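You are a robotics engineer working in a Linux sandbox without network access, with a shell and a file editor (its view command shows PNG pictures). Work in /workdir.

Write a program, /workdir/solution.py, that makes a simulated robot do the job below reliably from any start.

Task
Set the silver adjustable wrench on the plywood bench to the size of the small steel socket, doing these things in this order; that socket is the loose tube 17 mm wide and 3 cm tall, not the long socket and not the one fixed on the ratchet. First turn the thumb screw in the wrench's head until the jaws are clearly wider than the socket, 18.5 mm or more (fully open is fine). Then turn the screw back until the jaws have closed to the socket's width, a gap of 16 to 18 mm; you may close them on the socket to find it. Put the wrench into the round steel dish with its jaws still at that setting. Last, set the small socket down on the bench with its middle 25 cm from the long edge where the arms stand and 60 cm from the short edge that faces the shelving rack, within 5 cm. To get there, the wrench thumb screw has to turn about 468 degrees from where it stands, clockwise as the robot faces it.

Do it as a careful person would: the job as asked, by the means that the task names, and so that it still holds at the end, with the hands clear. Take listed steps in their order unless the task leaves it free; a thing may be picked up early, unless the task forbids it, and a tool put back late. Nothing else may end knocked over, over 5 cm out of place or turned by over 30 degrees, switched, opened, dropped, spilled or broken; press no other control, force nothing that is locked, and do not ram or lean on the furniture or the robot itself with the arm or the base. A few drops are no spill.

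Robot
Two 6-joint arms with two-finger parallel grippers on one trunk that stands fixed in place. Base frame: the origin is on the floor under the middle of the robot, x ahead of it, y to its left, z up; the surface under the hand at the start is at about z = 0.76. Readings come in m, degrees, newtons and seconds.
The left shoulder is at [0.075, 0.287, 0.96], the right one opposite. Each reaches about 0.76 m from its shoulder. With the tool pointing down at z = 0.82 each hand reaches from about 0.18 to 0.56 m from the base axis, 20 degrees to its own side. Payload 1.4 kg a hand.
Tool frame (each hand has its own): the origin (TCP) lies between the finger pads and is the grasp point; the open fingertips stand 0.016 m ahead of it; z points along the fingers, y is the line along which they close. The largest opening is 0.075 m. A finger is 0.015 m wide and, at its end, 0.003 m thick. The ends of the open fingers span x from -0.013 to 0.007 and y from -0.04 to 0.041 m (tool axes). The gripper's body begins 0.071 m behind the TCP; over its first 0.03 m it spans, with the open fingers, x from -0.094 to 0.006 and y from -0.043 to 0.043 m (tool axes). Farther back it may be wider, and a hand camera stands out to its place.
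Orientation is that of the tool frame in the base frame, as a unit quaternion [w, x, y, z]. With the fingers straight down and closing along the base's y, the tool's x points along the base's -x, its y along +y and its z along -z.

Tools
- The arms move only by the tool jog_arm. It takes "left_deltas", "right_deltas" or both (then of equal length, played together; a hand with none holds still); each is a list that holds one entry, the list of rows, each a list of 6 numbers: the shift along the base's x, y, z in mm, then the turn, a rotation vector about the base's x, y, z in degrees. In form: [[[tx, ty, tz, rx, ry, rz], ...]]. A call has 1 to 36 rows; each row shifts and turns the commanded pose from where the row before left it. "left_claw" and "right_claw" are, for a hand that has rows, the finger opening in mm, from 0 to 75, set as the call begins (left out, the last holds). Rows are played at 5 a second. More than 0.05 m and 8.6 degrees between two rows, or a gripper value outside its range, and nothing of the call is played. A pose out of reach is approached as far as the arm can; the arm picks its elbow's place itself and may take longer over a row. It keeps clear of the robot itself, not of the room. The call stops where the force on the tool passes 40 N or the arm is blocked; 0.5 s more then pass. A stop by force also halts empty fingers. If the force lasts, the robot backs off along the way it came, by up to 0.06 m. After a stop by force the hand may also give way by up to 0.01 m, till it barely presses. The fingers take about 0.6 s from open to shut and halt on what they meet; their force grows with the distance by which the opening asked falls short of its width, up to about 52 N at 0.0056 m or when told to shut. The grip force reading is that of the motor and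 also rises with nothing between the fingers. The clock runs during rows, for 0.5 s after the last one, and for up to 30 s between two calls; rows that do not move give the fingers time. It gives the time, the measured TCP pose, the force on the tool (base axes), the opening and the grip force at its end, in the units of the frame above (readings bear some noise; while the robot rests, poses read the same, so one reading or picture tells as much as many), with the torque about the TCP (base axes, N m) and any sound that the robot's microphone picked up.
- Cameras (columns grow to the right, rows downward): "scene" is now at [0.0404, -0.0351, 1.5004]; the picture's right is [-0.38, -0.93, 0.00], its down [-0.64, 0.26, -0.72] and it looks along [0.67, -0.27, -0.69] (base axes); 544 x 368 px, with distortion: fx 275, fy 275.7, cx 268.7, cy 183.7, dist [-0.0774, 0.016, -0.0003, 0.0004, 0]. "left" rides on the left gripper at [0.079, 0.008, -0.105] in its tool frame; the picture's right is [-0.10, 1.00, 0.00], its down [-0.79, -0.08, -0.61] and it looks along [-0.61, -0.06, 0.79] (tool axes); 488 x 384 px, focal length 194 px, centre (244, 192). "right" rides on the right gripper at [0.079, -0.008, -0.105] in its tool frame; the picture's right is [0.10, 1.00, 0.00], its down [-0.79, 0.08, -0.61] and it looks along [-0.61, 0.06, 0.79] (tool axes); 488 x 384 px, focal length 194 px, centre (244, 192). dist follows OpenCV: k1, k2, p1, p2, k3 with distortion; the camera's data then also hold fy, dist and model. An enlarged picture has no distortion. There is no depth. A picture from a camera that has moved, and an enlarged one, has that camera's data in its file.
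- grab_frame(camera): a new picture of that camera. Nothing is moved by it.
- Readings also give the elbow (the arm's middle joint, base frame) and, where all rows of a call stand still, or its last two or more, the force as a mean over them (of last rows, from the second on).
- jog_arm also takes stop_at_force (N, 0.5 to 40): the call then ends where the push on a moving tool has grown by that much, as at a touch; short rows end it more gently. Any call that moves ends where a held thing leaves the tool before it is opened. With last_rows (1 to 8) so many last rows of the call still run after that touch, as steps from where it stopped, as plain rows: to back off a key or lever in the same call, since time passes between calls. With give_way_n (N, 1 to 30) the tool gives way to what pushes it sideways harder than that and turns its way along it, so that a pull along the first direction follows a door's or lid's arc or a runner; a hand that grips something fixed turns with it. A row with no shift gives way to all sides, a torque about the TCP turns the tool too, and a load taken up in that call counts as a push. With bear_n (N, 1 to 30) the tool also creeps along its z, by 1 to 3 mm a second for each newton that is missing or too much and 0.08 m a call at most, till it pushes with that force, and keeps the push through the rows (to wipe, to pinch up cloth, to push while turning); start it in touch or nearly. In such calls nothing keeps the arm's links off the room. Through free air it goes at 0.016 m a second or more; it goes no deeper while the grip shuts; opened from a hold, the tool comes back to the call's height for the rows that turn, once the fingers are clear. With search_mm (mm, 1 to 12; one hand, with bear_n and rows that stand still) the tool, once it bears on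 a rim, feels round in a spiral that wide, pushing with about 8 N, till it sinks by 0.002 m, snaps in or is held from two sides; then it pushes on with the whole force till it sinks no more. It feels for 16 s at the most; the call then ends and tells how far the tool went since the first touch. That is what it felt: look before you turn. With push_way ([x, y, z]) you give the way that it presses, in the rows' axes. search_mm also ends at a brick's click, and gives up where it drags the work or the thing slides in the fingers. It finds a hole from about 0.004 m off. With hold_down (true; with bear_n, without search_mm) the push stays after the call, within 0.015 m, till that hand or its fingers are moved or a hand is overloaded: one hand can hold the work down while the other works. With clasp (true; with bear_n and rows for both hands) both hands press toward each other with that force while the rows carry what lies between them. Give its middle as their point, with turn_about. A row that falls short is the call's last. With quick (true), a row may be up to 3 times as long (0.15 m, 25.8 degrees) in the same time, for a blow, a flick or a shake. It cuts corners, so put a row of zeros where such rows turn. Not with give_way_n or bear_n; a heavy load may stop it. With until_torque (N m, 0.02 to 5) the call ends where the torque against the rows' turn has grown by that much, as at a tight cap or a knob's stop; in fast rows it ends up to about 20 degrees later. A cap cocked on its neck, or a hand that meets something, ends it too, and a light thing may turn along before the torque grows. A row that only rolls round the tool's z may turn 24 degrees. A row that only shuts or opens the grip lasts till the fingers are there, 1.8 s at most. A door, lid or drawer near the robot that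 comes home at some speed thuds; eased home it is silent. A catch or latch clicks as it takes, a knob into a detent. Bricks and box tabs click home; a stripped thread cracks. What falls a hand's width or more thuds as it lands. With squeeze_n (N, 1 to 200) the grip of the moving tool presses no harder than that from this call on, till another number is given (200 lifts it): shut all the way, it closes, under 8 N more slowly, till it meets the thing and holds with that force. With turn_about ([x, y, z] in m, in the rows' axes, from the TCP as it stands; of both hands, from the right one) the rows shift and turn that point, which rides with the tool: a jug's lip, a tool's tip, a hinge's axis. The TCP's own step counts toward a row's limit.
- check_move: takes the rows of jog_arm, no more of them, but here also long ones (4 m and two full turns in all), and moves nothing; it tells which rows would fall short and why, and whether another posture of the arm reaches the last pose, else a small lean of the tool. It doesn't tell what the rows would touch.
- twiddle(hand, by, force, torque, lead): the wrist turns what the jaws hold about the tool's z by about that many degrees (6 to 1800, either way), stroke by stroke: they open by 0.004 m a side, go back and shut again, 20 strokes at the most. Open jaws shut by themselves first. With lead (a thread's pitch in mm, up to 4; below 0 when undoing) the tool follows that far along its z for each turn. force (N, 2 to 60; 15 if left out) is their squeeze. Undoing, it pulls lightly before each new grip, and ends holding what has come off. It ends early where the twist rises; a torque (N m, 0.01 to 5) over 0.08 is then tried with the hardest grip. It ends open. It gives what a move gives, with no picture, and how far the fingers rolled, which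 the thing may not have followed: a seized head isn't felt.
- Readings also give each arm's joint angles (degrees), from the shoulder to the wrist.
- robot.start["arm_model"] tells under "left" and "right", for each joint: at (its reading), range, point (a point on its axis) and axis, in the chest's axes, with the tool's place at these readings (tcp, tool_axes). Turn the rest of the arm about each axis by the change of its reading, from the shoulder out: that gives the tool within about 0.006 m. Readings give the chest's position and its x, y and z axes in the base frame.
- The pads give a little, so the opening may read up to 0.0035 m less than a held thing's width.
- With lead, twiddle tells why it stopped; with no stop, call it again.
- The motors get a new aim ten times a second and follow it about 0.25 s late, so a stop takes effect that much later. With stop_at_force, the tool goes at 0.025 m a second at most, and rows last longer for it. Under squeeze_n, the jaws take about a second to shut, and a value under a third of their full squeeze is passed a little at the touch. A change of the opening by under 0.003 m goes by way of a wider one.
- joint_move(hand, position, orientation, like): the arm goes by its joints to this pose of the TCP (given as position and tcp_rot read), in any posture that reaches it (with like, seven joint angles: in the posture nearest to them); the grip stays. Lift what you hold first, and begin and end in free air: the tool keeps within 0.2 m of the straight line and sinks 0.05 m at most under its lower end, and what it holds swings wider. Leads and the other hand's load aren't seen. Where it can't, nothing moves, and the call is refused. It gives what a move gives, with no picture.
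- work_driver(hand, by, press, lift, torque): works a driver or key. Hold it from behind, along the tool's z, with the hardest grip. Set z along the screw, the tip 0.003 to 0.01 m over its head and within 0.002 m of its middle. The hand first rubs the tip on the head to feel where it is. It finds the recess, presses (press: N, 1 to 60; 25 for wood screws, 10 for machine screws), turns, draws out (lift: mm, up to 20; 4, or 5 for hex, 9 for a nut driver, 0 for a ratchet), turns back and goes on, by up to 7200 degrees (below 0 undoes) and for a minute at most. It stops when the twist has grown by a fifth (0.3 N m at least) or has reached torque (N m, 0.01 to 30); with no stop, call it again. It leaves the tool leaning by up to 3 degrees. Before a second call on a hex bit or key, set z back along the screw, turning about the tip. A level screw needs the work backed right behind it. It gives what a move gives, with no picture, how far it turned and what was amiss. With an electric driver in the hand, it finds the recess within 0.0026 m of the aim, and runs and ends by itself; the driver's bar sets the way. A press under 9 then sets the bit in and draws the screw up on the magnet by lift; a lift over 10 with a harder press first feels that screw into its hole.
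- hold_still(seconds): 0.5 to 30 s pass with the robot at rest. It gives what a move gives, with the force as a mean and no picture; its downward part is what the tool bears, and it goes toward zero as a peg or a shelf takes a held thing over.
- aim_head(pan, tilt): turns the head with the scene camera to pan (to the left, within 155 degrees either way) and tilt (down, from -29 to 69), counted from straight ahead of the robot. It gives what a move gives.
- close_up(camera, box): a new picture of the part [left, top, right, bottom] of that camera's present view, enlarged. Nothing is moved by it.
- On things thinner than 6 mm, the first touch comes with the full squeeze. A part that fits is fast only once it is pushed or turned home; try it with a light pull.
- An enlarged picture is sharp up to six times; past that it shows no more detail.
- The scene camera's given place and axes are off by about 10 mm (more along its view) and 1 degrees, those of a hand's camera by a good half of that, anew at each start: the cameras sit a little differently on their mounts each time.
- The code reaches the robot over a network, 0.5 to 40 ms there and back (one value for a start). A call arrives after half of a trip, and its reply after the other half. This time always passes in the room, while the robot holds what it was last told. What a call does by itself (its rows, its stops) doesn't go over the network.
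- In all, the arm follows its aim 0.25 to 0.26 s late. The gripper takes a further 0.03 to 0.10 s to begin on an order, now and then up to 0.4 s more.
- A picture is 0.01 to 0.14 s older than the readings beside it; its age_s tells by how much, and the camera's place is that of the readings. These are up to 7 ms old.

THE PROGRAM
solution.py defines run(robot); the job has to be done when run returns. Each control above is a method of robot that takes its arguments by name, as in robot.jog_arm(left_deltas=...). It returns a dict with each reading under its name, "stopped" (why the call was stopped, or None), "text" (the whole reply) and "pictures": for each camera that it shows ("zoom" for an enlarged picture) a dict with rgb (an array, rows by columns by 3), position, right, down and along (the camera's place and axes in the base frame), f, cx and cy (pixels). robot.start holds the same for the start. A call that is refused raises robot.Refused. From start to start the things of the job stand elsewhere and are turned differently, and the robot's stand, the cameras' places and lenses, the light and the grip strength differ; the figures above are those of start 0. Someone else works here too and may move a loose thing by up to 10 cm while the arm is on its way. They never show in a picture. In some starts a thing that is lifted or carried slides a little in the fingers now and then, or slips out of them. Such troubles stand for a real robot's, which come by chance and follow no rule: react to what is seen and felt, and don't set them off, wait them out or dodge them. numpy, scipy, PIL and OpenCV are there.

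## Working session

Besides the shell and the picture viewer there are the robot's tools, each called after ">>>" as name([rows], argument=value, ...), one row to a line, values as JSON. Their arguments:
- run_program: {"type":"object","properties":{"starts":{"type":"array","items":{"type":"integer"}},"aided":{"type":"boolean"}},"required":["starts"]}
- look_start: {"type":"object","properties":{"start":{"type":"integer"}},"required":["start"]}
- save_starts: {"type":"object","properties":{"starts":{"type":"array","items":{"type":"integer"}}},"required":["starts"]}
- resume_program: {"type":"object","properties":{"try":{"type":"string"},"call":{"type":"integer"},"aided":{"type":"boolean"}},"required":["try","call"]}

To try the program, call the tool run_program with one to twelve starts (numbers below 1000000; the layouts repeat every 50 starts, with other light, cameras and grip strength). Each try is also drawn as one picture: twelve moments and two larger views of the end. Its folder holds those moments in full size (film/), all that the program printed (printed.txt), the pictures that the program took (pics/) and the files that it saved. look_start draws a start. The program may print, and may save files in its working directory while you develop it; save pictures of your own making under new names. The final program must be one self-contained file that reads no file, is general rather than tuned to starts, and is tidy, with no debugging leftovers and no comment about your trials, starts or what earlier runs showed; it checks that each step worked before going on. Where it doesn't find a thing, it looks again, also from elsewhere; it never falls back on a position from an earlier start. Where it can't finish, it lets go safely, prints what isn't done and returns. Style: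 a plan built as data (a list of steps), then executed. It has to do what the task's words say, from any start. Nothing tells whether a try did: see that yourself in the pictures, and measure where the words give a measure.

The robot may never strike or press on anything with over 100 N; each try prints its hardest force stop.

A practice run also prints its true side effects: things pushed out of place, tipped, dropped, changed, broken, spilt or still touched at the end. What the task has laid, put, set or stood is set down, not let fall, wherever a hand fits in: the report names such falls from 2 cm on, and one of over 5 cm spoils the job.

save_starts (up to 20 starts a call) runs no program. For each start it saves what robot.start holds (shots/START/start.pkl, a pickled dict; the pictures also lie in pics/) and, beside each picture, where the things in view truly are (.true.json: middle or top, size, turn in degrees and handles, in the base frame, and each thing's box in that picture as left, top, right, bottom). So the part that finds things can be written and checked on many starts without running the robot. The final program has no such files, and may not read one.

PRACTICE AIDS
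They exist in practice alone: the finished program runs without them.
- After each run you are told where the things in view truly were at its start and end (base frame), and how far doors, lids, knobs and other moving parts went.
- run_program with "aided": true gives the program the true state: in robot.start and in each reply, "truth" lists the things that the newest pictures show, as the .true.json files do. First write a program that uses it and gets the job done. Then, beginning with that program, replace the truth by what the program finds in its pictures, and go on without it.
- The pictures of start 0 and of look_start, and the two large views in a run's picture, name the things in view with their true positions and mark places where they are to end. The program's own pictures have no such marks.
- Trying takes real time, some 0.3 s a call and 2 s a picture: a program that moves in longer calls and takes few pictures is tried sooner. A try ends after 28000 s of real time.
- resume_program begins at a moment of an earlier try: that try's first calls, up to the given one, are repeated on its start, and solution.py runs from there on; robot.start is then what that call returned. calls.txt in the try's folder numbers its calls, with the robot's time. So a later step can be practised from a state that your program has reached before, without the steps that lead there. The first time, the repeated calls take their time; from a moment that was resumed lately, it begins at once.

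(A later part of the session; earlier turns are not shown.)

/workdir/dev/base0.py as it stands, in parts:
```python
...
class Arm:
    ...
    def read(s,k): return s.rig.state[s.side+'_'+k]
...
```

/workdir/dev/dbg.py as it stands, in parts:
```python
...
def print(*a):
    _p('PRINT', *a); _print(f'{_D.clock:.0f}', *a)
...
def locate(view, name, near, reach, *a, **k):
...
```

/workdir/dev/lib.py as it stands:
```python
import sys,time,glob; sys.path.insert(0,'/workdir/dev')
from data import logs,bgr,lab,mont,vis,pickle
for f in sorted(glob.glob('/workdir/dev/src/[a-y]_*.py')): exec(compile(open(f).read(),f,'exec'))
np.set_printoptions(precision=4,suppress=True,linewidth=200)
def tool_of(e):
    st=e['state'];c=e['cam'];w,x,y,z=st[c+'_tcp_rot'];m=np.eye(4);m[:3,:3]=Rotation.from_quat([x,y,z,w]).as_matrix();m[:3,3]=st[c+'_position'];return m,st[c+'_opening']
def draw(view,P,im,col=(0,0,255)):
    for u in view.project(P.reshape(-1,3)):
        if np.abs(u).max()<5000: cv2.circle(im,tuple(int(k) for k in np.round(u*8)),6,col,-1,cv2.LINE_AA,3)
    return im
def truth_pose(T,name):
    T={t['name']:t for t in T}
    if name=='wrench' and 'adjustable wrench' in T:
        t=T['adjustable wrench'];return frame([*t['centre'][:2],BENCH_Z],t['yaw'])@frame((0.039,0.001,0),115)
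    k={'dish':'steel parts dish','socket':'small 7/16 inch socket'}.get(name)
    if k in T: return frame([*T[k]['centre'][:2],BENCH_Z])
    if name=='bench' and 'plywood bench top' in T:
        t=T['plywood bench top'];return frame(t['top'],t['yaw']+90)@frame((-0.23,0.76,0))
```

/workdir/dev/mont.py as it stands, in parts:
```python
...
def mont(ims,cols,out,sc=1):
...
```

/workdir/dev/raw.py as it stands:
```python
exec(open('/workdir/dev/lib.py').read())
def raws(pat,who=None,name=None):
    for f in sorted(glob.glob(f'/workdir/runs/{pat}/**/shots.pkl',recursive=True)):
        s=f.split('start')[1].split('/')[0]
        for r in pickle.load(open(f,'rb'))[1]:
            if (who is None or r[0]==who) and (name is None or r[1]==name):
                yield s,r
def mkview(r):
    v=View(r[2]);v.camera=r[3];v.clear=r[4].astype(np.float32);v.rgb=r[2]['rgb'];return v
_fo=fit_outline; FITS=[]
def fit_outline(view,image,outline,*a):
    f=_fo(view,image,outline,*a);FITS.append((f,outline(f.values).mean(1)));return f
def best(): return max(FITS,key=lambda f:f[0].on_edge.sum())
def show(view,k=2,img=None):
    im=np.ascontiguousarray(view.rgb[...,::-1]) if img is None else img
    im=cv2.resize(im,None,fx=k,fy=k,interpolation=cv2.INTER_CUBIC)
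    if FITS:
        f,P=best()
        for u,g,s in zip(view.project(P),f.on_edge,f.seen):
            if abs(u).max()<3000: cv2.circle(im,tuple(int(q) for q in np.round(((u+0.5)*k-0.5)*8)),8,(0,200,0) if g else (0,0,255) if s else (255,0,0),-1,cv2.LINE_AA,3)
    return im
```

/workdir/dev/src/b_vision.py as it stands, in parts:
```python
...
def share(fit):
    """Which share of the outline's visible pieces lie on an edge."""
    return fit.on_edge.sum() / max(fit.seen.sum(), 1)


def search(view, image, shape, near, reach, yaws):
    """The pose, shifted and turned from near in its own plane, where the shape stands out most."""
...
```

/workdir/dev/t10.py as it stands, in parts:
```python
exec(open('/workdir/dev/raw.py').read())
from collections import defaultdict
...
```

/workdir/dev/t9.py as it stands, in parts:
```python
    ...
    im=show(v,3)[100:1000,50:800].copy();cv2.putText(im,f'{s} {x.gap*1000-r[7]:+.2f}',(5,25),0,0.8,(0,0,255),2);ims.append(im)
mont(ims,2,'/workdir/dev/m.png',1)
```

>>> run_program(starts=[155,205,255,305,233,259,202,215,231,241], aided=true)

```text
start 155: the program ran to its end; ended at 383 s after 368 calls; force stops 2, the hardest at 40 N; side effects: none; picture: runs/018_start155/film.png
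truly, at the start (base frame, m): adjustable wrench middle [0.622, 0.029, 0.765], turned -72.0 degrees; steel parts dish middle [0.451, -0.19, 0.781], turned -45.0 degrees; small 7/16 inch socket middle [0.51, -0.021, 0.774], turned -61.0 degrees; plywood bench top top [0.55, 0.06, 0.76], turned -90.0 degrees
truly, at the end (base frame, m): wrench thumb screw middle [0.445, -0.26, 0.786], turned to 1798.8 degrees (shut 0.0, open 2276.0); adjustable wrench middle [0.479, -0.245, 0.795], turned -158.0 degrees; steel parts dish middle [0.454, -0.26, 0.781], turned -43.0 degrees; small 7/16 inch socket middle [0.378, -0.008, 0.769], turned -61.0 degrees; plywood bench top top [0.55, 0.06, 0.76], turned -90.0 degrees; wrench sliding jaw middle [0.433, -0.278, 0.781], slid to 0.017 (shut 0.0, open 0.022)
truly, parts that move: wrench thumb screw turns from 0 (shut) to 2276 (open) degrees: 1657.1 at the start, 1655.8 to 2115.2 on the way, 1798.8 at the end; hose connector release collar slides from 0 (shut) to 4 (open) mm: -0 at the start, -0 to -0 on the way, -0 at the end; wrench sliding jaw slides from 0 (shut) to 22 (open) mm: 15.7 at the start, 15.6 to 20 on the way, 17 at the end
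35 Setback while trying to open the jaws: the left arm stopped: stopped in row 1 (left hand): the force on the tool passed its limit at 40 N (the readings are from after the stop); the commanded pose is now the measured one
328 Setback while trying to put the wrench into the dish: the right arm stopped: stopped in row 2 (right hand): the force on the tool passed its limit at 40 N (the readings are from after the stop); the commanded pose is now the measured one
380 Setback while trying to set the socket down at its place: neither arm has a way to move the socket
380 Setback while trying to set the socket down at its place: neither arm has a way to move the socket
380 Setback while trying to set the socket down at its place: neither arm has a way to move the socket
380 Setback while trying to set the socket down at its place: neither arm has a way to move the socket
380 Setback while trying to set the socket down at its place: neither arm has a way to move the socket
380 Setback while trying to set the socket down at its place: neither arm has a way to move the socket
380 Setback while trying to set the socket down at its place: neither arm has a way to move the socket
380 Setback while trying to set the socket down at its place: neither arm has a way to move the socket
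380 Not done: set the socket down at its place; take the hands away

start 205: the program ran to its end; ended at 140 s after 436 calls; force stops 0; side effects: none; picture: runs/018_start205/film.png
truly, at the start (base frame, m): adjustable wrench middle [0.622, 0.029, 0.765], turned -72.0 degrees; steel parts dish middle [0.451, -0.19, 0.781], turned -45.0 degrees; small 7/16 inch socket middle [0.51, -0.021, 0.774], turned -61.0 degrees; plywood bench top top [0.55, 0.06, 0.76], turned -90.0 degrees
truly, at the end (base frame, m): adjustable wrench middle [0.41, -0.025, 0.765], turned -89.0 degrees; steel parts dish middle [0.451, -0.19, 0.781], turned -45.0 degrees; small 7/16 inch socket middle [0.463, -0.009, 0.768], turned -110.0 degrees; plywood bench top top [0.55, 0.06, 0.76], turned -90.0 degrees
truly, parts that move: wrench thumb screw turns from 0 (shut) to 2276 (open) degrees: 1657.1 at the start, 1657.1 to 1657.1 on the way, 1657.1 at the end; wrench sliding jaw slides from 0 (shut) to 22 (open) mm: 15.7 at the start, 15.6 to 15.7 on the way, 15.6 at the end; hose connector release collar slides from 0 (shut) to 4 (open) mm: -0 at the start, -0 to -0 on the way, -0 at the end
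70 Setback while trying to open the jaws: the socket was not found
79 Setback while trying to open the jaws: the socket was not found
89 Setback while trying to open the jaws: the socket was not found
99 Setback while trying to open the jaws: the socket was not found
108 Setback while trying to open the jaws: the socket was not found
118 Setback while trying to open the jaws: the socket was not found
128 Setback while trying to open the jaws: the socket was not found
137 Setback while trying to open the jaws: the socket was not found
137 Not done: open the jaws; close the jaws to the socket's width; put the wrench into the dish; set the socket down at its place; take the hands away

start 255: the program ran to its end; ended at 138 s after 437 calls; force stops 0; side effects: none; picture: runs/018_start255/film.png
truly, at the start (base frame, m): adjustable wrench middle [0.622, 0.029, 0.765], turned -72.0 degrees; steel parts dish middle [0.451, -0.19, 0.781], turned -45.0 degrees; small 7/16 inch socket middle [0.51, -0.021, 0.774], turned -61.0 degrees; plywood bench top top [0.55, 0.06, 0.76], turned -90.0 degrees
truly, at the end (base frame, m): adjustable wrench middle [0.414, -0.002, 0.765], turned -85.0 degrees; steel parts dish middle [0.451, -0.19, 0.781], turned -45.0 degrees; small 7/16 inch socket middle [0.488, -0.021, 0.769], turned -91.0 degrees; plywood bench top top [0.55, 0.06, 0.76], turned -90.0 degrees
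truly, parts that move: wrench thumb screw turns from 0 (shut) to 2276 (open) degrees: 1657.1 at the start, 1657.1 to 1657.1 on the way, 1657.1 at the end; wrench sliding jaw slides from 0 (shut) to 22 (open) mm: 15.7 at the start, 15.6 to 15.7 on the way, 15.6 at the end; hose connector release collar slides from 0 (shut) to 4 (open) mm: -0 at the start, -0 to -0 on the way, -0 at the end
67 Setback while trying to open the jaws: the socket was not found
77 Setback while trying to open the jaws: the socket was not found
86 Setback while trying to open the jaws: the socket was not found
96 Setback while trying to open the jaws: the socket was not found
106 Setback while trying to open the jaws: the socket was not found
115 Setback while trying to open the jaws: the socket was not found
124 Setback while trying to open the jaws: the socket was not found
135 Setback while trying to open the jaws: the socket was not found
135 Not done: open the jaws; close the jaws to the socket's width; put the wrench into the dish; set the socket down at its place; take the hands away

start 305: the program ran to its end; ended at 142 s after 434 calls; force stops 0; side effects: none; picture: runs/018_start305/film.png
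truly, at the start (base frame, m): adjustable wrench middle [0.622, 0.029, 0.765], turned -72.0 degrees; steel parts dish middle [0.451, -0.19, 0.781], turned -45.0 degrees; small 7/16 inch socket middle [0.51, -0.021, 0.774], turned -61.0 degrees; plywood bench top top [0.55, 0.06, 0.76], turned -90.0 degrees
truly, at the end (base frame, m): adjustable wrench middle [0.411, 0.001, 0.765], turned -85.0 degrees; steel parts dish middle [0.451, -0.19, 0.781], turned -45.0 degrees; small 7/16 inch socket middle [0.482, -0.023, 0.769], turned -90.0 degrees; plywood bench top top [0.55, 0.06, 0.76], turned -90.0 degrees
truly, parts that move: wrench sliding jaw slides from 0 (shut) to 22 (open) mm: 15.7 at the start, 15.6 to 15.7 on the way, 15.7 at the end; wrench thumb screw turns from 0 (shut) to 2276 (open) degrees: 1657.1 at the start, 1657.1 to 1657.1 on the way, 1657.1 at the end; hose connector release collar slides from 0 (shut) to 4 (open) mm: -0 at the start, -0 to -0 on the way, -0 at the end
67 Setback while trying to open the jaws: the socket was not found
77 Setback while trying to open the jaws: the socket was not found
88 Setback while trying to open the jaws: the socket was not found
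98 Setback while trying to open the jaws: the socket was not found
109 Setback while trying to open the jaws: the socket was not found
119 Setback while trying to open the jaws: the socket was not found
129 Setback while trying to open the jaws: the socket was not found
139 Setback while trying to open the jaws: the socket was not found
139 Not done: open the jaws; close the jaws to the socket's width; put the wrench into the dish; set the socket down at its place; take the hands away

start 233: the program ran to its end; ended at 316 s after 282 calls; force stops 0; side effects: none; picture: runs/018_start233/film.png
truly, at the start (base frame, m): adjustable wrench middle [0.477, 0.077, 0.765], turned -151.0 degrees; steel parts dish middle [0.575, -0.118, 0.781], turned 90.0 degrees; small 7/16 inch socket middle [0.477, -0.048, 0.774], turned 160.0 degrees; plywood bench top top [0.55, 0.01, 0.76], turned -90.0 degrees; wrench sliding jaw middle [0.433, 0.039, 0.766], slid to 0.0157 (shut 0.0, open 0.022)
truly, at the end (base frame, m): adjustable wrench middle [0.594, -0.111, 0.794], turned -163.0 degrees; steel parts dish middle [0.575, -0.118, 0.781], turned 90.0 degrees; small 7/16 inch socket middle [0.568, 0.167, 0.774], turned -171.0 degrees; plywood bench top top [0.55, 0.01, 0.76], turned -90.0 degrees
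truly, parts that move: wrench sliding jaw slides from 0 (shut) to 22 (open) mm: 15.7 at the start, 15.7 to 20.1 on the way, 17.2 at the end; wrench thumb screw turns from 0 (shut) to 2276 (open) degrees: 1657.1 at the start, 1657.1 to 2129.1 on the way, 1816.5 at the end; hose connector release collar slides from 0 (shut) to 4 (open) mm: -0 at the start, -0 to -0 on the way, -0 at the end; red supply valve lever turns from 0 (shut) to 90 (open) degrees: 0 at the start, 0 to 0 on the way, 0 at the end; ratchet square drive turns from 0 (shut) to 360 (open) degrees: -0 at the start, -0 to -0 on the way, -0 at the end; pipe repair clamp sprung half turns from 0 (shut) to 60 (open) degrees: 16.4 at the start, 16.4 to 16.4 on the way, 16.4 at the end
316 Done.

start 259: the program ran to its end; ended at 319 s after 278 calls; force stops 0; side effects: none; picture: runs/018_start259/film.png
truly, at the start (base frame, m): adjustable wrench middle [0.586, 0.056, 0.765], turned -85.0 degrees; steel parts dish middle [0.632, -0.227, 0.781], turned -115.0 degrees; small 7/16 inch socket middle [0.383, -0.165, 0.774], turned -73.0 degrees; plywood bench top top [0.55, 0.01, 0.76], turned -90.0 degrees
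truly, at the end (base frame, m): adjustable wrench middle [0.667, -0.219, 0.796], turned -159.0 degrees; steel parts dish middle [0.632, -0.227, 0.781], turned -115.0 degrees; small 7/16 inch socket middle [0.568, 0.17, 0.774], turned 1.0 degrees; plywood bench top top [0.55, 0.01, 0.76], turned -90.0 degrees
truly, parts that move: wrench thumb screw turns from 0 (shut) to 2276 (open) degrees: 1657.1 at the start, 1656.8 to 2161.3 on the way, 1821.9 at the end; wrench sliding jaw slides from 0 (shut) to 22 (open) mm: 15.7 at the start, 15.6 to 20.4 on the way, 17.2 at the end; hose connector release collar slides from 0 (shut) to 4 (open) mm: -0 at the start, -0 to -0 on the way, -0 at the end; red supply valve lever turns from 0 (shut) to 90 (open) degrees: 0 at the start, 0 to 0 on the way, 0 at the end; blue bleed cock turns from 0 (shut) to 90 (open) degrees: 0 at the start, 0 to 0 on the way, 0 at the end; pipe repair clamp sprung half turns from 0 (shut) to 60 (open) degrees: 16.4 at the start, 16.4 to 16.4 on the way, 16.4 at the end
318 Done.

start 202: the program ran to its end; ended at 277 s after 235 calls; force stops 0; side effects: none; picture: runs/018_start202/film.png
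truly, at the start (base frame, m): adjustable wrench middle [0.428, 0.102, 0.765], turned -67.0 degrees; steel parts dish middle [0.556, -0.135, 0.781], turned -144.0 degrees; small 7/16 inch socket middle [0.372, -0.047, 0.774], turned 49.0 degrees; plywood bench top top [0.55, 0.06, 0.76], turned -90.0 degrees
truly, at the end (base frame, m): adjustable wrench middle [0.513, -0.132, 0.795], turned 179.0 degrees; steel parts dish middle [0.486, -0.133, 0.781], turned -144.0 degrees; small 7/16 inch socket middle [0.558, 0.232, 0.774], turned 33.0 degrees; plywood bench top top [0.55, 0.06, 0.76], turned -90.0 degrees
truly, parts that move: wrench thumb screw turns from 0 (shut) to 2276 (open) degrees: 1657.1 at the start, 1657 to 2089.9 on the way, 1803.8 at the end; wrench sliding jaw slides from 0 (shut) to 22 (open) mm: 15.7 at the start, 15.6 to 19.7 on the way, 17 at the end
277 Done.

start 215: the program ran to its end; ended at 299 s after 255 calls; force stops 0; side effects: none; picture: runs/018_start215/film.png
truly, at the start (base frame, m): wrench thumb screw middle [0.384, -0.069, 0.765], turned to 1657.1 degrees (shut 0.0, open 2276.0); adjustable wrench middle [0.367, -0.034, 0.765], turned -65.0 degrees; steel parts dish middle [0.444, -0.256, 0.781], turned -55.0 degrees; small 7/16 inch socket middle [0.553, -0.105, 0.774], turned -147.0 degrees; plywood bench top top [0.5, 0.01, 0.76], turned -90.0 degrees; wrench sliding jaw middle [0.402, -0.081, 0.766], slid to 0.0157 (shut 0.0, open 0.022)
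truly, at the end (base frame, m): wrench thumb screw middle [0.423, -0.257, 0.785], turned to 1775.2 degrees (shut 0.0, open 2276.0); adjustable wrench middle [0.461, -0.256, 0.793], turned -180.0 degrees; steel parts dish middle [0.444, -0.256, 0.781], turned -55.0 degrees; small 7/16 inch socket middle [0.507, 0.166, 0.774], turned -128.0 degrees; plywood bench top top [0.5, 0.01, 0.76], turned -90.0 degrees; wrench sliding jaw middle [0.406, -0.269, 0.781], slid to 0.0168 (shut 0.0, open 0.022)
truly, parts that move: wrench thumb screw turns from 0 (shut) to 2276 (open) degrees: 1657.1 at the start, 1657.1 to 2148.7 on the way, 1775.2 at the end; wrench sliding jaw slides from 0 (shut) to 22 (open) mm: 15.7 at the start, 15.7 to 20.3 on the way, 16.8 at the end; hose connector release collar slides from 0 (shut) to 4 (open) mm: -0 at the start, -0 to -0 on the way, -0 at the end; red supply valve lever turns from 0 (shut) to 90 (open) degrees: 0 at the start, 0 to 0 on the way, 0 at the end
299 Done.

start 231: the program ran to its end; ended at 333 s after 276 calls; force stops 0; side effects: none; picture: runs/018_start231/film.png
truly, at the start (base frame, m): adjustable wrench middle [0.532, -0.008, 0.765], turned -107.0 degrees; steel parts dish middle [0.553, -0.234, 0.781], turned -147.0 degrees; small 7/16 inch socket middle [0.305, -0.099, 0.774], turned -86.0 degrees; plywood bench top top [0.5, 0.01, 0.76], turned -90.0 degrees; wrench sliding jaw middle [0.527, -0.066, 0.766], slid to 0.0157 (shut 0.0, open 0.022)
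truly, at the end (base frame, m): adjustable wrench middle [0.572, -0.238, 0.794], turned 179.0 degrees; steel parts dish middle [0.553, -0.234, 0.781], turned -147.0 degrees; small 7/16 inch socket middle [0.511, 0.178, 0.774], turned -54.0 degrees; plywood bench top top [0.5, 0.01, 0.76], turned -90.0 degrees
truly, parts that move: wrench sliding jaw slides from 0 (shut) to 22 (open) mm: 15.7 at the start, 15.6 to 20.4 on the way, 16.8 at the end; wrench thumb screw turns from 0 (shut) to 2276 (open) degrees: 1657.1 at the start, 1657.1 to 2163.3 on the way, 1777.2 at the end; hose connector release collar slides from 0 (shut) to 4 (open) mm: -0 at the start, -0 to -0 on the way, -0 at the end; red supply valve lever turns from 0 (shut) to 90 (open) degrees: 0 at the start, 0 to 0 on the way, 0 at the end; blue bleed cock turns from 0 (shut) to 90 (open) degrees: 0 at the start, 0 to 0 on the way, 0 at the end; pipe repair clamp sprung half turns from 0 (shut) to 60 (open) degrees: 16.4 at the start, 16.4 to 16.4 on the way, 16.4 at the end
28 Setback while trying to open the jaws: the place is out of the right arm's reach
333 Done.

start 241: the program ran to its end; ended at 264 s after 230 calls; force stops 0; side effects: none; picture: runs/018_start241/film.png
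truly, at the start (base frame, m): wrench thumb screw middle [0.374, 0.086, 0.765], turned to 1657.1 degrees (shut 0.0, open 2276.0); adjustable wrench middle [0.41, 0.101, 0.765], turned -159.0 degrees; steel parts dish middle [0.432, -0.19, 0.781], turned -100.0 degrees; small 7/16 inch socket middle [0.444, -0.008, 0.774], turned 74.0 degrees; plywood bench top top [0.45, 0.01, 0.76], turned -90.0 degrees; wrench sliding jaw middle [0.361, 0.07, 0.766], slid to 0.0157 (shut 0.0, open 0.022)
truly, at the end (base frame, m): wrench thumb screw middle [0.422, -0.197, 0.786], turned to 1815.9 degrees (shut 0.0, open 2276.0); adjustable wrench middle [0.458, -0.186, 0.795], turned -164.0 degrees; steel parts dish middle [0.432, -0.19, 0.781], turned -100.0 degrees; small 7/16 inch socket middle [0.464, 0.172, 0.774], turned 13.0 degrees; plywood bench top top [0.45, 0.01, 0.76], turned -90.0 degrees; wrench sliding jaw middle [0.409, -0.213, 0.781], slid to 0.0171 (shut 0.0, open 0.022)
truly, parts that move: wrench thumb screw turns from 0 (shut) to 2276 (open) degrees: 1657.1 at the start, 1656.6 to 2132.9 on the way, 1815.9 at the end; wrench sliding jaw slides from 0 (shut) to 22 (open) mm: 15.7 at the start, 15.6 to 20.1 on the way, 17.1 at the end; hose connector release collar slides from 0 (shut) to 4 (open) mm: -0 at the start, -0 to -0 on the way, -0 at the end; ratchet square drive turns from 0 (shut) to 360 (open) degrees: -0 at the start, -0 to -0 on the way, -0 at the end
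264 Done.
```

```bash
cd /workdir; for s in 255 205; do head -22 runs/018_start$s/log.txt | cut -c1-190 | tail -18; echo; done;  grep -v -e stroke -e inspect -e down runs/018_start155/log.txt | cut -c1-230 | sed -n '9,32p;45,70p'; ls runs/018_start255/film
```

```text
  16.4 #13 scan dish 1.00 1.00 [ 447.2 -173.9  760.2] err [-3.8 16.1  0.2] 
  16.4 #13 scan wrench 1.00 0.98 [628.8  10.7 760.4] err [-6.2 18.5  0.4] yaw 1.3 gap 15.84 true 15.65
  16.4 #13 scan socket 1.00 1.00 [505.   -3.7 760. ] err [-5.  17.3 -0. ] 
  16.4 #14 detail 0.0015
  16.4 #14 leg wrench left [600.4  73.4 779. ] p29 y-75 -> [365.7  41.2 779. ] p29 y-79 last lean 10 along 60
  24.4 #16 look wrench 0.85 0.81 [641.2 -16.2 770.4] err [ 6.2 -8.4 10.4] yaw 3.1 
  26.9 #19 look wrench 0.94 0.83 [640.1 -22.8 771.7] err [  5.1 -15.   11.7] yaw 3.0 gap 16.06 true 15.65
  30.9 #24 touch 24.6>32.8 20.6>32.5 [-7.7, 4.1, 3.7]
  32.7 #25 fingers to 0.018500000000000003 0.018 at [605.8  42.9 792.7] aim [ -2.   -0.5 -12.1]
  34.1 #27 touch 20.6>32.7 16.6>30.7 12.6>30.4 [-1.5, 0.4, 4.1]
  35.8 #28 fingers to 0.0 0.0152 at [610.   40.7 791.3] aim [ -6.2   1.7 -18.7]
  35.8 #28 leg wrench left [612.9  46.5 779. ] p29 y-75 -> [394.3  13.3 779. ] p29 y-84 last lean 10 along 60
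  42.0 #31 look_round socket 1.00 0.81 [481.5 -30.2 763.1] err [-6.5 -9.2  3.1] 
  42.0 #31 leg wrench left [612.9  46.5 779. ] p29 y-75 -> [394.3  13.3 779. ] p29 y-84 last lean 10 along 60
  45.0 #34 look_round socket 1.00 0.85 [475.1 -20.9 764.4] err [-12.9   0.1   4.4] 
  48.9 #39 touch 29.7>35.6 25.7>33.4 21.7>30.4 17.7>29.9 [-2.6, 2.9, 7.2]
  50.6 #40 fingers to 0.04 0.0399 at [399.8   9.8 790.3] aim [ -4.6   1.7 -12.6]
  60.1 #44 scan dish 1.00 1.00 [ 459.6 -200.8  760.2] err [  8.6 -10.8   0.2] 

  16.1 #13 scan dish 1.00 1.00 [ 461.5 -186.4  760.6] err [10.5  3.6  0.6] 
  16.1 #13 scan wrench 1.00 0.97 [644.   -1.6 760.4] err [9.  6.2 0.4] yaw 1.3 gap 15.40 true 15.65
  16.1 #13 scan socket 1.00 1.00 [519.8 -16.6 760. ] err [ 9.8  4.4 -0. ] 
  16.1 #14 detail 0.0011
  16.1 #14 leg wrench left [610.1  76.1 779. ] p29 y-75 -> [391.3  28.8 779. ] p29 y-84 last lean 10 along 76
  24.4 #16 look wrench 0.94 0.75 [651.5 -38.9 761.2] err [ 16.5 -31.2   1.2] yaw 3.6 gap 20.86 true 15.65
  27.2 #19 look wrench 0.87 0.84 [646.8 -42.3 767.9] err [ 11.8 -34.5   7.9] yaw 3.5 gap 17.07 true 15.65
  32.5 #26 touch -2.3>31.7 -6.3>31.2 [-11.0, 4.6, 10.9]
  34.3 #27 fingers to 0.018500000000000003 0.0182 at [601.9  37.7 789. ] aim [  0.2   6.5 -35.3]
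  35.0 #28 touch -6.3>29.0 -10.3>28.6 [-9.1, 4.0, 12.2]
  36.5 #29 fingers to 0.0 0.0151 at [611.5  34.  790.5] aim [ -9.4  10.2 -40.8]
  36.5 #29 leg wrench left [617.7  38.8 779. ] p29 y-75 -> [391.3  28.8 779. ] p29 y-84 last lean 10 along 76
  43.3 #32 look_round socket 1.00 0.75 [464.1 -27.7 758.4] err [  1.1 -18.7  -1.6] 
  43.3 #32 leg wrench left [617.7  38.8 779. ] p29 y-75 -> [392.7 -16.4 779. ] p29 y-89 last lean 10 along 76
  50.6 #40 touch 26.1>34.6 22.1>31.8 18.1>30.2 14.1>29.7 [-2.2, 3.6, 7.0]
  52.3 #41 fingers to 0.04 0.0395 at [401.4 -19.7 790.9] aim [ -9.3   2.1 -16.8]
  62.3 #45 scan dish 1.00 1.00 [ 469.1 -223.7  760.5] err [ 18.1 -33.7   0.5] 
  62.3 #46 scan wrench 1.00 1.00 [428.7 -98.1 760.6] err [ 17.  -34.1   0.6] yaw 1.3 gap 15.90 true 15.65

  15.7 #14 leg wrench left [615.5  80.8 779. ] p29 y-75 -> [391.2  29.  779. ] p29 y-84 last lean 10 along 76
  23.9 #16 look wrench 0.88 0.80 [650.5 -39.  760.4] err [ 15.5 -31.2   0.4] yaw 3.5 gap 20.31 true 15.65
  26.9 #19 look wrench NOT FOUND 0.85 0.68
  26.9 #20 look wrench 1.00 0.78 [648.7 -47.  765.3] err [ 13.7 -39.2   5.3] yaw 3.6 gap 16.89 true 15.65
  33.3 #28 >> None [] [-14.4, 7.9, 16.3] [1.3, -1.1, 0.6] [24.8, 63.3, 0.0, 56.6, 25.7, 76.0, -41.2] [-56.6, -5.3, 0.0, 105.0, 80.1, 90.0, -1.5]
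  34.1 #29 >> None [] [-14.0, 7.3, 15.8] [0.6, -0.7, 0.8] [24.7, 63.6, 0.0, 56.2, 26.1, 75.7, -41.1] [-56.6, -5.3, 0.0, 105.0, 80.1, 90.0, -1.5]
  34.1 #29 touch -18.0>29.1 -22.0>28.6 [-14.0, 7.3, 15.8]
  34.8 #30 >> stopped in row 1 (left hand): the force on the tool passed its limit at 40 N (the readings are from after the stop); the commanded pose is now the measured one [] [9.9, -4.1, 1.7] [-0.6, 1.3, 0.5] [24.6, 63.5, 0.0, 5
  34.8 #30 PRINT Setback while trying to open the jaws: the left arm stopped: stopped in row 1 (left hand): the force on the tool passed its limit at 40 N (the readings are from after the stop); the commanded pose is now the measu
  37.0 #33 touch 33.3>33.3 29.3>32.6 25.3>32.3 21.3>32.2 [4.6, -1.2, 5.8]
  38.8 #34 fingers to 0.04 0.0397 at [610.4  33.9 793.1] aim [ -2.3   0.4 -11.8]
  48.4 #38 scan dish 1.00 0.97 [ 467.5 -223.1  760.2] err [ 16.5 -33.1   0.2] 
  48.4 #39 scan wrench 1.00 0.86 [649.4 -40.9 759.9] err [ 16.2 -32.4  -0.1] yaw -0.4 gap 14.43 true 15.65
  48.4 #39 scan socket 1.00 1.00 [527.5 -53.4 760. ] err [ 17.5 -32.4  -0. ] 
  48.4 #39 leg wrench left [610.7  36.2 778.6] p35 y-74 -> [391.1  30.6 778.6] p35 y-86 last lean 10 along 76
  56.7 #41 look wrench 1.00 0.81 [643.5 -37.6 769.6] err [ 10.3 -29.    9.6] yaw 2.5 gap 16.94 true 15.65
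  58.2 #43 look wrench 1.00 0.76 [640.9 -37.5 772.7] err [  7.8 -29.   12.7] yaw 2.7 gap 16.43 true 15.65
  60.8 #46 touch 27.9>33.5 23.9>33.1 [-7.9, 4.4, 5.5]
  62.6 #47 fingers to 0.018500000000000003 0.019 at [592.1  42.7 791.2] aim [ 2.2 -1.3 -7.3]
  63.3 #48 touch 23.9>31.2 19.9>30.8 [-6.4, 3.0, 6.0]
  65.1 #49 fingers to 0.0 0.0155 at [593.2  41.2 791.1] aim [  1.1   0.2 -11.2]
  65.1 #49 leg wrench left [604.8  39.6 778.6] p35 y-74 -> [391.1  30.6 778.6] p35 y-86 last lean 10 along 76
  75.3 #57 touch 26.8>33.3 22.8>30.9 18.8>30.2 [-1.7, 0.1, 8.3]
  76.6 #58 >> None ["left hand out of reach, approached as far as the arm can: row 1 (row 1: the arm can't take that pose from this posture; short by 0.0 m and 3.0 degrees)"] [1.3, 0.4, -0.3] [-0.7, 0.8, -0.5] [36.0, 28.3, 0.0, 12
  86.5 #71 scan socket NOT FOUND 1.00 0.38
  86.5 #72 scan socket NOT FOUND 0.69 0.00
  86.5 #73 scan socket NOT FOUND 1.00 0.38
  86.5 #74 scan socket NOT FOUND 0.71 0.38
  86.5 #75 scan socket NOT FOUND 0.69 0.36
  86.5 #76 scan socket NOT FOUND 0.69 0.27
  90.5 #79 scan dish 1.00 0.99 [ 467.5 -185.3  760.3] err [16.5  4.7  0.3] 
  90.5 #80 scan wrench 1.00 0.97 [433.  -26.  760.3] err [16.3  4.6  0.3] yaw 2.0 gap 16.22 true 15.65
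  90.5 #80 scan socket NOT FOUND 1.00 0.19
  90.5 #81 scan socket NOT FOUND 1.00 0.23
  90.5 #81 scan socket NOT FOUND 0.92 0.30
  90.5 #82 scan socket NOT FOUND 1.00 0.21
  90.5 #83 scan socket NOT FOUND 1.00 0.21
  90.5 #84 scan socket NOT FOUND 1.00 0.19
  90.5 #85 scan socket NOT FOUND 1.00 0.65
  90.5 #86 scan socket NOT FOUND 1.00 0.42
  90.5 #87 scan socket NOT FOUND 0.69 0.00
  90.5 #88 scan socket NOT FOUND 1.00 0.40
  90.5 #89 scan socket NOT FOUND 0.69 0.00
  90.5 #90 scan socket NOT FOUND 1.00 0.40
  90.5 #91 scan socket NOT FOUND 0.67 0.41
  90.5 #92 scan socket NOT FOUND 0.65 0.42
  90.5 #93 scan socket NOT FOUND 0.83 0.23
  94.5 #96 scan dish 1.00 1.00 [ 465.1 -178.7  760. ] err [14.1 11.3  0. ] 
  94.5 #97 scan wrench 1.00 0.97 [430.3 -20.  760.3] err [13.6 10.6  0.3] yaw 1.3 gap 15.63 true 15.65
  94.5 #97 scan socket NOT FOUND 1.00 0.19
00_0s.png
01_15s.png
02_30s.png
03_47s.png
04_64s.png
05_73s.png
06_86s.png
07_96s.png
08_105s.png
09_115s.png
10_131s.png
11_138s.png
```

View /workdir/runs/018_start255/film.png

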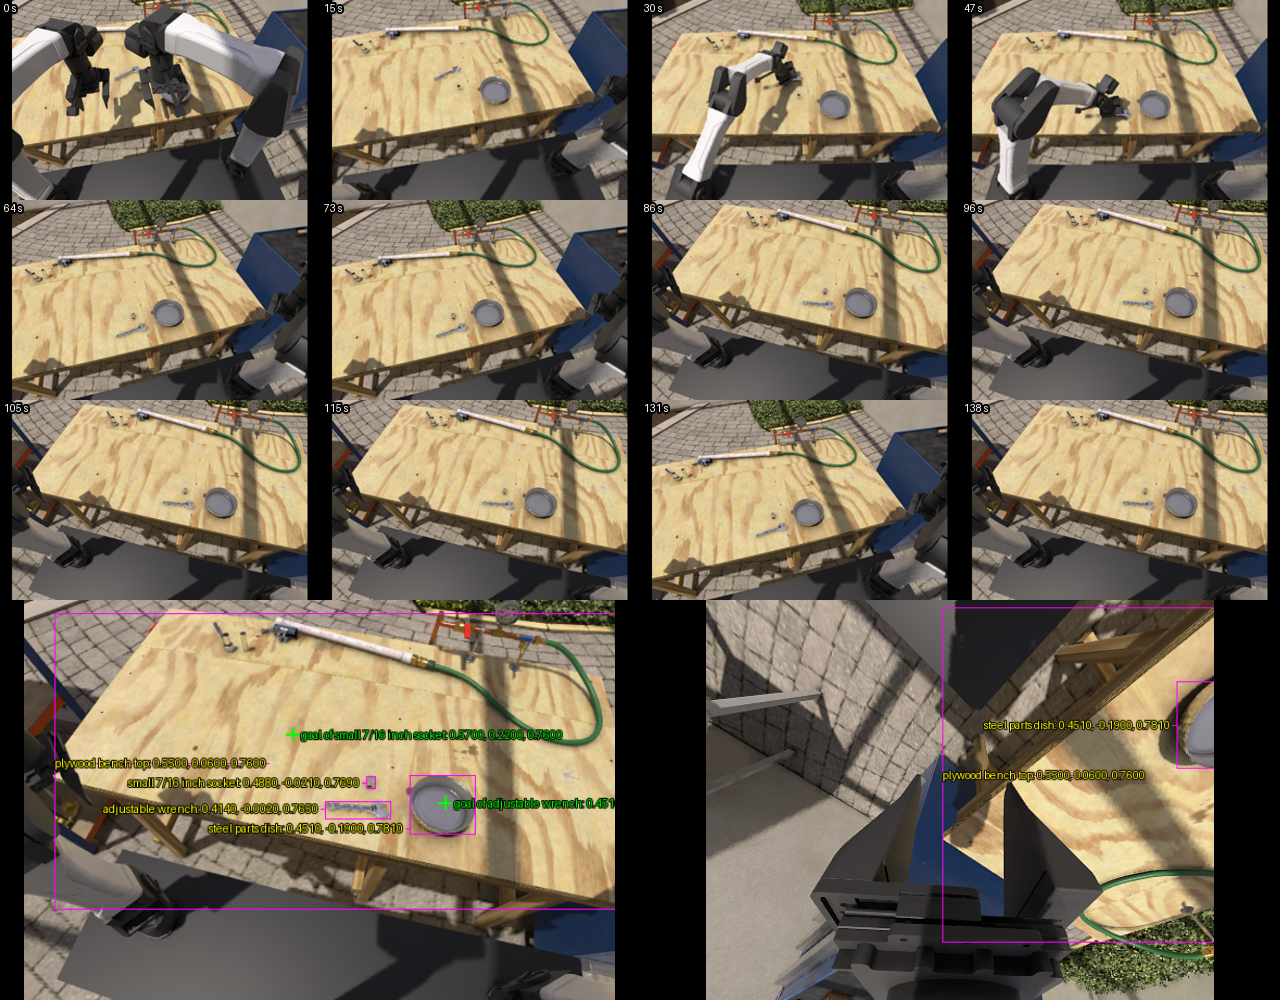

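```bash
cd /workdir; cat > dev/t11.py <<'EOF'
exec(open('/workdir/dev/raw.py').read())
ims=[]
for spec in sys.argv[1:]:
  pat,who,name,sl=spec.split(',')
  for pt in pat.split('+'):
   for s,r in eval('list(raws(pt,who,name))['+sl+']'):
    v=mkview(r);FITS.clear();x=locate(v,r[1],r[5],r[6],15)
    im=np.ascontiguousarray(v.rgb[...,::-1]).copy()
    im=show(v,1,im);f=best()[0] if FITS else None
    cv2.putText(im,f'{s} '+(f'{f.seen.mean():.2f} {share(f):.2f} sw{f.values[7]*1000:.2f}' if f else '')+('' if x else ' NO'),(5,25),0,0.8,(0,0,255),2);ims.append(im)
n=len(ims);print(n);cols=3 if n<=9 else 4 if n<=12 else 5 if n<=20 else 6
mont(ims[:30],cols,'/workdir/dev/m.png',min(1,1800/cols/488))
EOF
python3 dev/t11.py '018_start255+018_start205+018_start155,look,wrench,:2' '018_start255+018_start205+018_start305,look_round,socket,:1'
```

```text
9
```

View /workdir/dev/m.png

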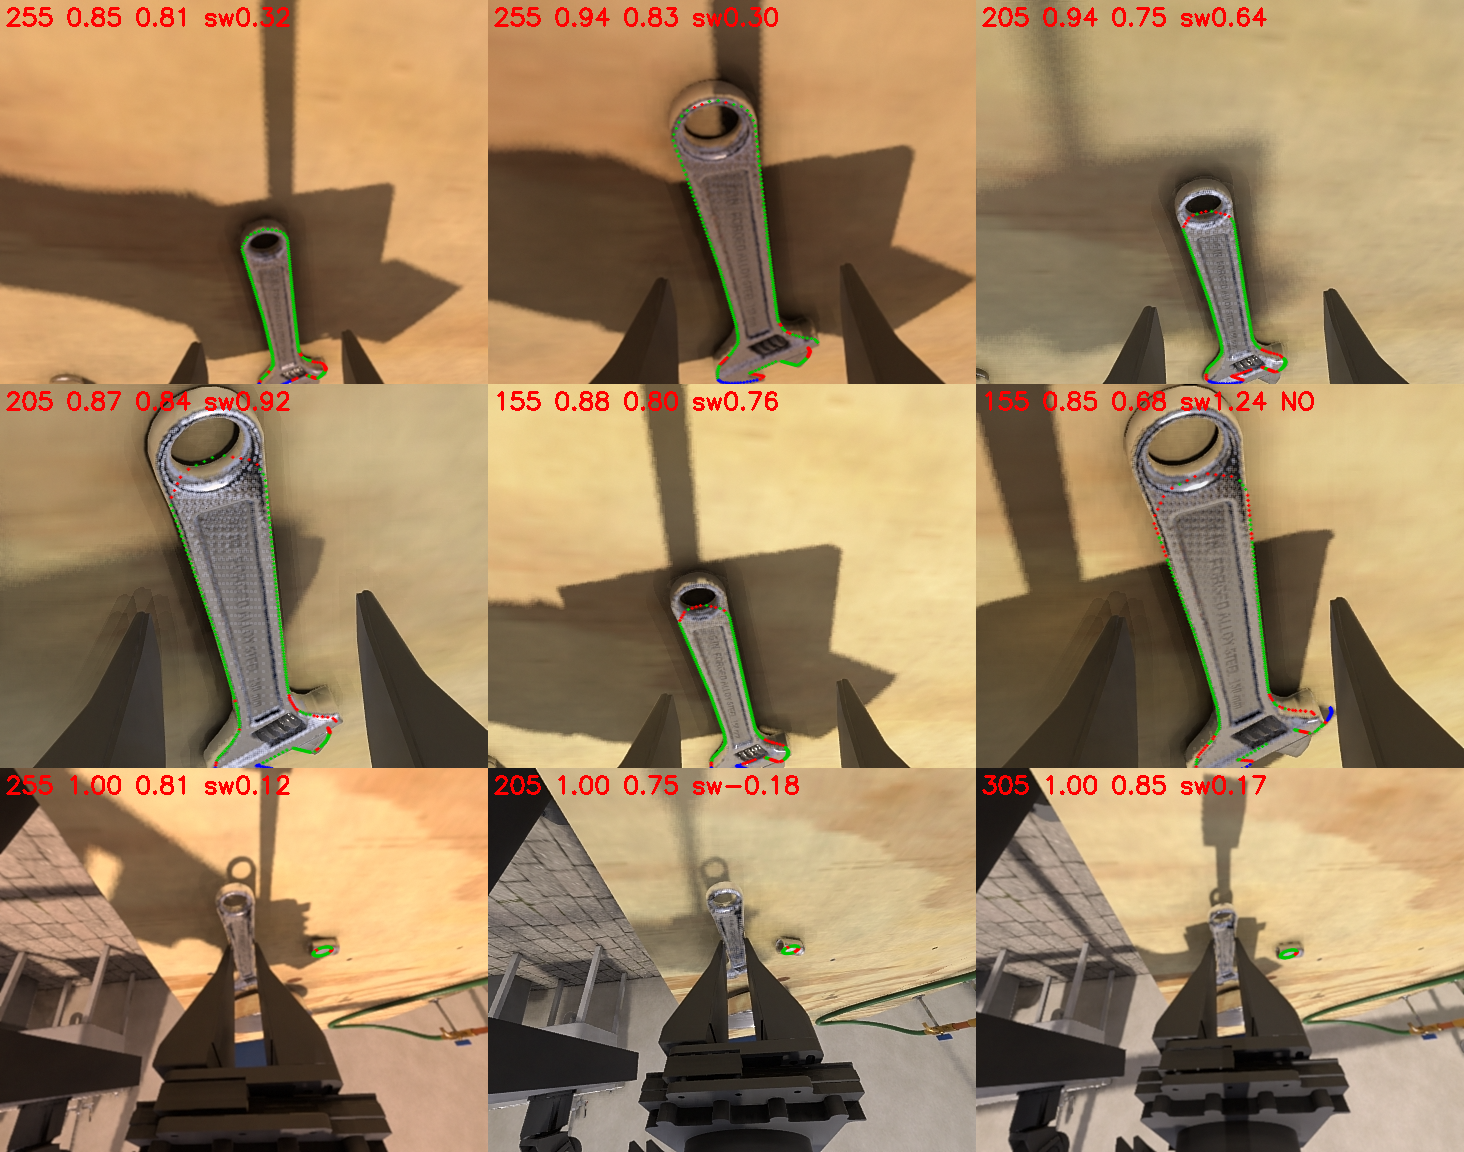

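```bash
cd /workdir; grep -v -e stroke -e inspect -e "down miss" -e "socket NOT" runs/018_start155/log.txt | cut -c1-330 | awk '$1>295 && $1<345' ; cat > dev/an3.py <<'EOF'
import glob,re,numpy as np
rows=[]
for f in sorted(glob.glob('/workdir/runs/01[6-9]_*/log.txt')):
    leg=None
    for l in open(f):
        m=re.search(r'leg (\w+) (\w+) \[(.*?)\] p(-?\d+) .*-> \[(.*?)\] p(-?\d+)',l)
        if m: leg=m
        m=re.search(r'fingers to (0.0|0.04) .* at \[(.*?)\]',l)
        if m and leg:
            p=np.array(m[2].split(),float);nom=np.array(leg[3 if m[1]=='0.0' else 5].split(),float)
            if nom[2]>795: continue
            b=np.array([75,287 if leg[2]=='left' else -287]);rows.append((np.linalg.norm(p[:2]-b),p[2]-nom[2],leg[2]=='left',m[1]=='0.0',float(leg[4])))
A=np.array(rows)
for side in (1,0):
  for lo,hi in ((300,400),(400,450),(450,500),(500,550),(550,700)):
    a=A[(A[:,0]>=lo)&(A[:,0]<hi)&(A[:,2]==side)]
    if len(a): print('left' if side else 'right',lo,len(a),np.percentile(a[:,1],[0,25,50,75,100]).round(1))
EOF
python3 dev/an3.py
```

```text
 311.6 #298 scan dish 1.00 1.00 [ 454.9 -240.2  760. ] err [ 2.9 18.8 -0. ] 
 311.6 #299 scan wrench 1.00 0.93 [417.7 -21.2 760.2] err [ 2.6 17.5  0.2] yaw 1.3 gap 16.98 true 16.99
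 311.6 #304 scan socket 0.58 0.86 [ 620.8 -484.9  760. ] err [ 232.8 -472.9    0. ] 
 311.6 #304 leg wrench right [410.8   9.1 776. ] p0 y98 -> [ 464.9 -240.2  805.8] p16 y0 last lean 0 along 32
 321.3 #306 look wrench 1.00 0.94 [411.  -24.2 758.7] err [-4.1 14.5 -1.3] yaw 0.5 gap 16.39 true 16.99
 323.9 #309 look wrench 1.00 0.97 [409.1 -26.3 756. ] err [-6.  12.3 -4. ] yaw 0.3 gap 16.62 true 16.99
 328.2 #313 >> stopped in row 2 (right hand): the force on the tool passed its limit at 40 N (the readings are from after the stop); the commanded pose is now the measured one [] [-0.5, -0.8, 0.0] [1.2, -0.5, 0.9] [-55.9, -7.6, 0.0, 108.4, 77.2, 91.6, -1.2] [45.9, 51.1, 0.0, 75.6, 43.1, 91.5, -51.8]
 328.2 #313 PRINT Setback while trying to put the wrench into the dish: the right arm stopped: stopped in row 2 (right hand): the force on the tool passed its limit at 40 N (the readings are from after the stop); the commanded pose is now the measured one
 337.3 #316 scan dish 1.00 1.00 [ 448.3 -243.2  760. ] err [-3.7 15.8 -0. ] 
 337.3 #317 detail 0.0014
 337.3 #318 scan wrench 1.00 0.94 [411.1 -24.2 760.3] err [-3.9 14.5  0.3] yaw 1.5 gap 16.80 true 16.99
 337.3 #323 scan socket 0.52 0.80 [369.   -4.5 760. ] err [-14.   10.5   0. ] 
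 337.3 #323 leg wrench right [398.   46.9 776.8] p10 y98 -> [ 494.7 -226.3  818. ] p26 y20 last lean 0 along 76
left 300 22 [-2.7 -0.1  0.2  0.7  2.2]
left 400 20 [-2.3  0.6  1.1  3.4 14.9]
left 450 27 [-5.4  0.   1.   2.9  6.1]
left 500 22 [-5.2 -0.4  1.1  3.4 11.8]
left 550 13 [-4.3  5.2 11.5 12.5 14.6]
right 300 8 [-3.3 -0.5  0.4  2.3  8. ]
right 400 7 [-0.9  0.2  1.2  1.6  2.7]
right 450 4 [-0.1  1.2  1.8  2.2  2.7]
right 500 5 [-3.8  2.1  2.2  4.9 15.6]
```

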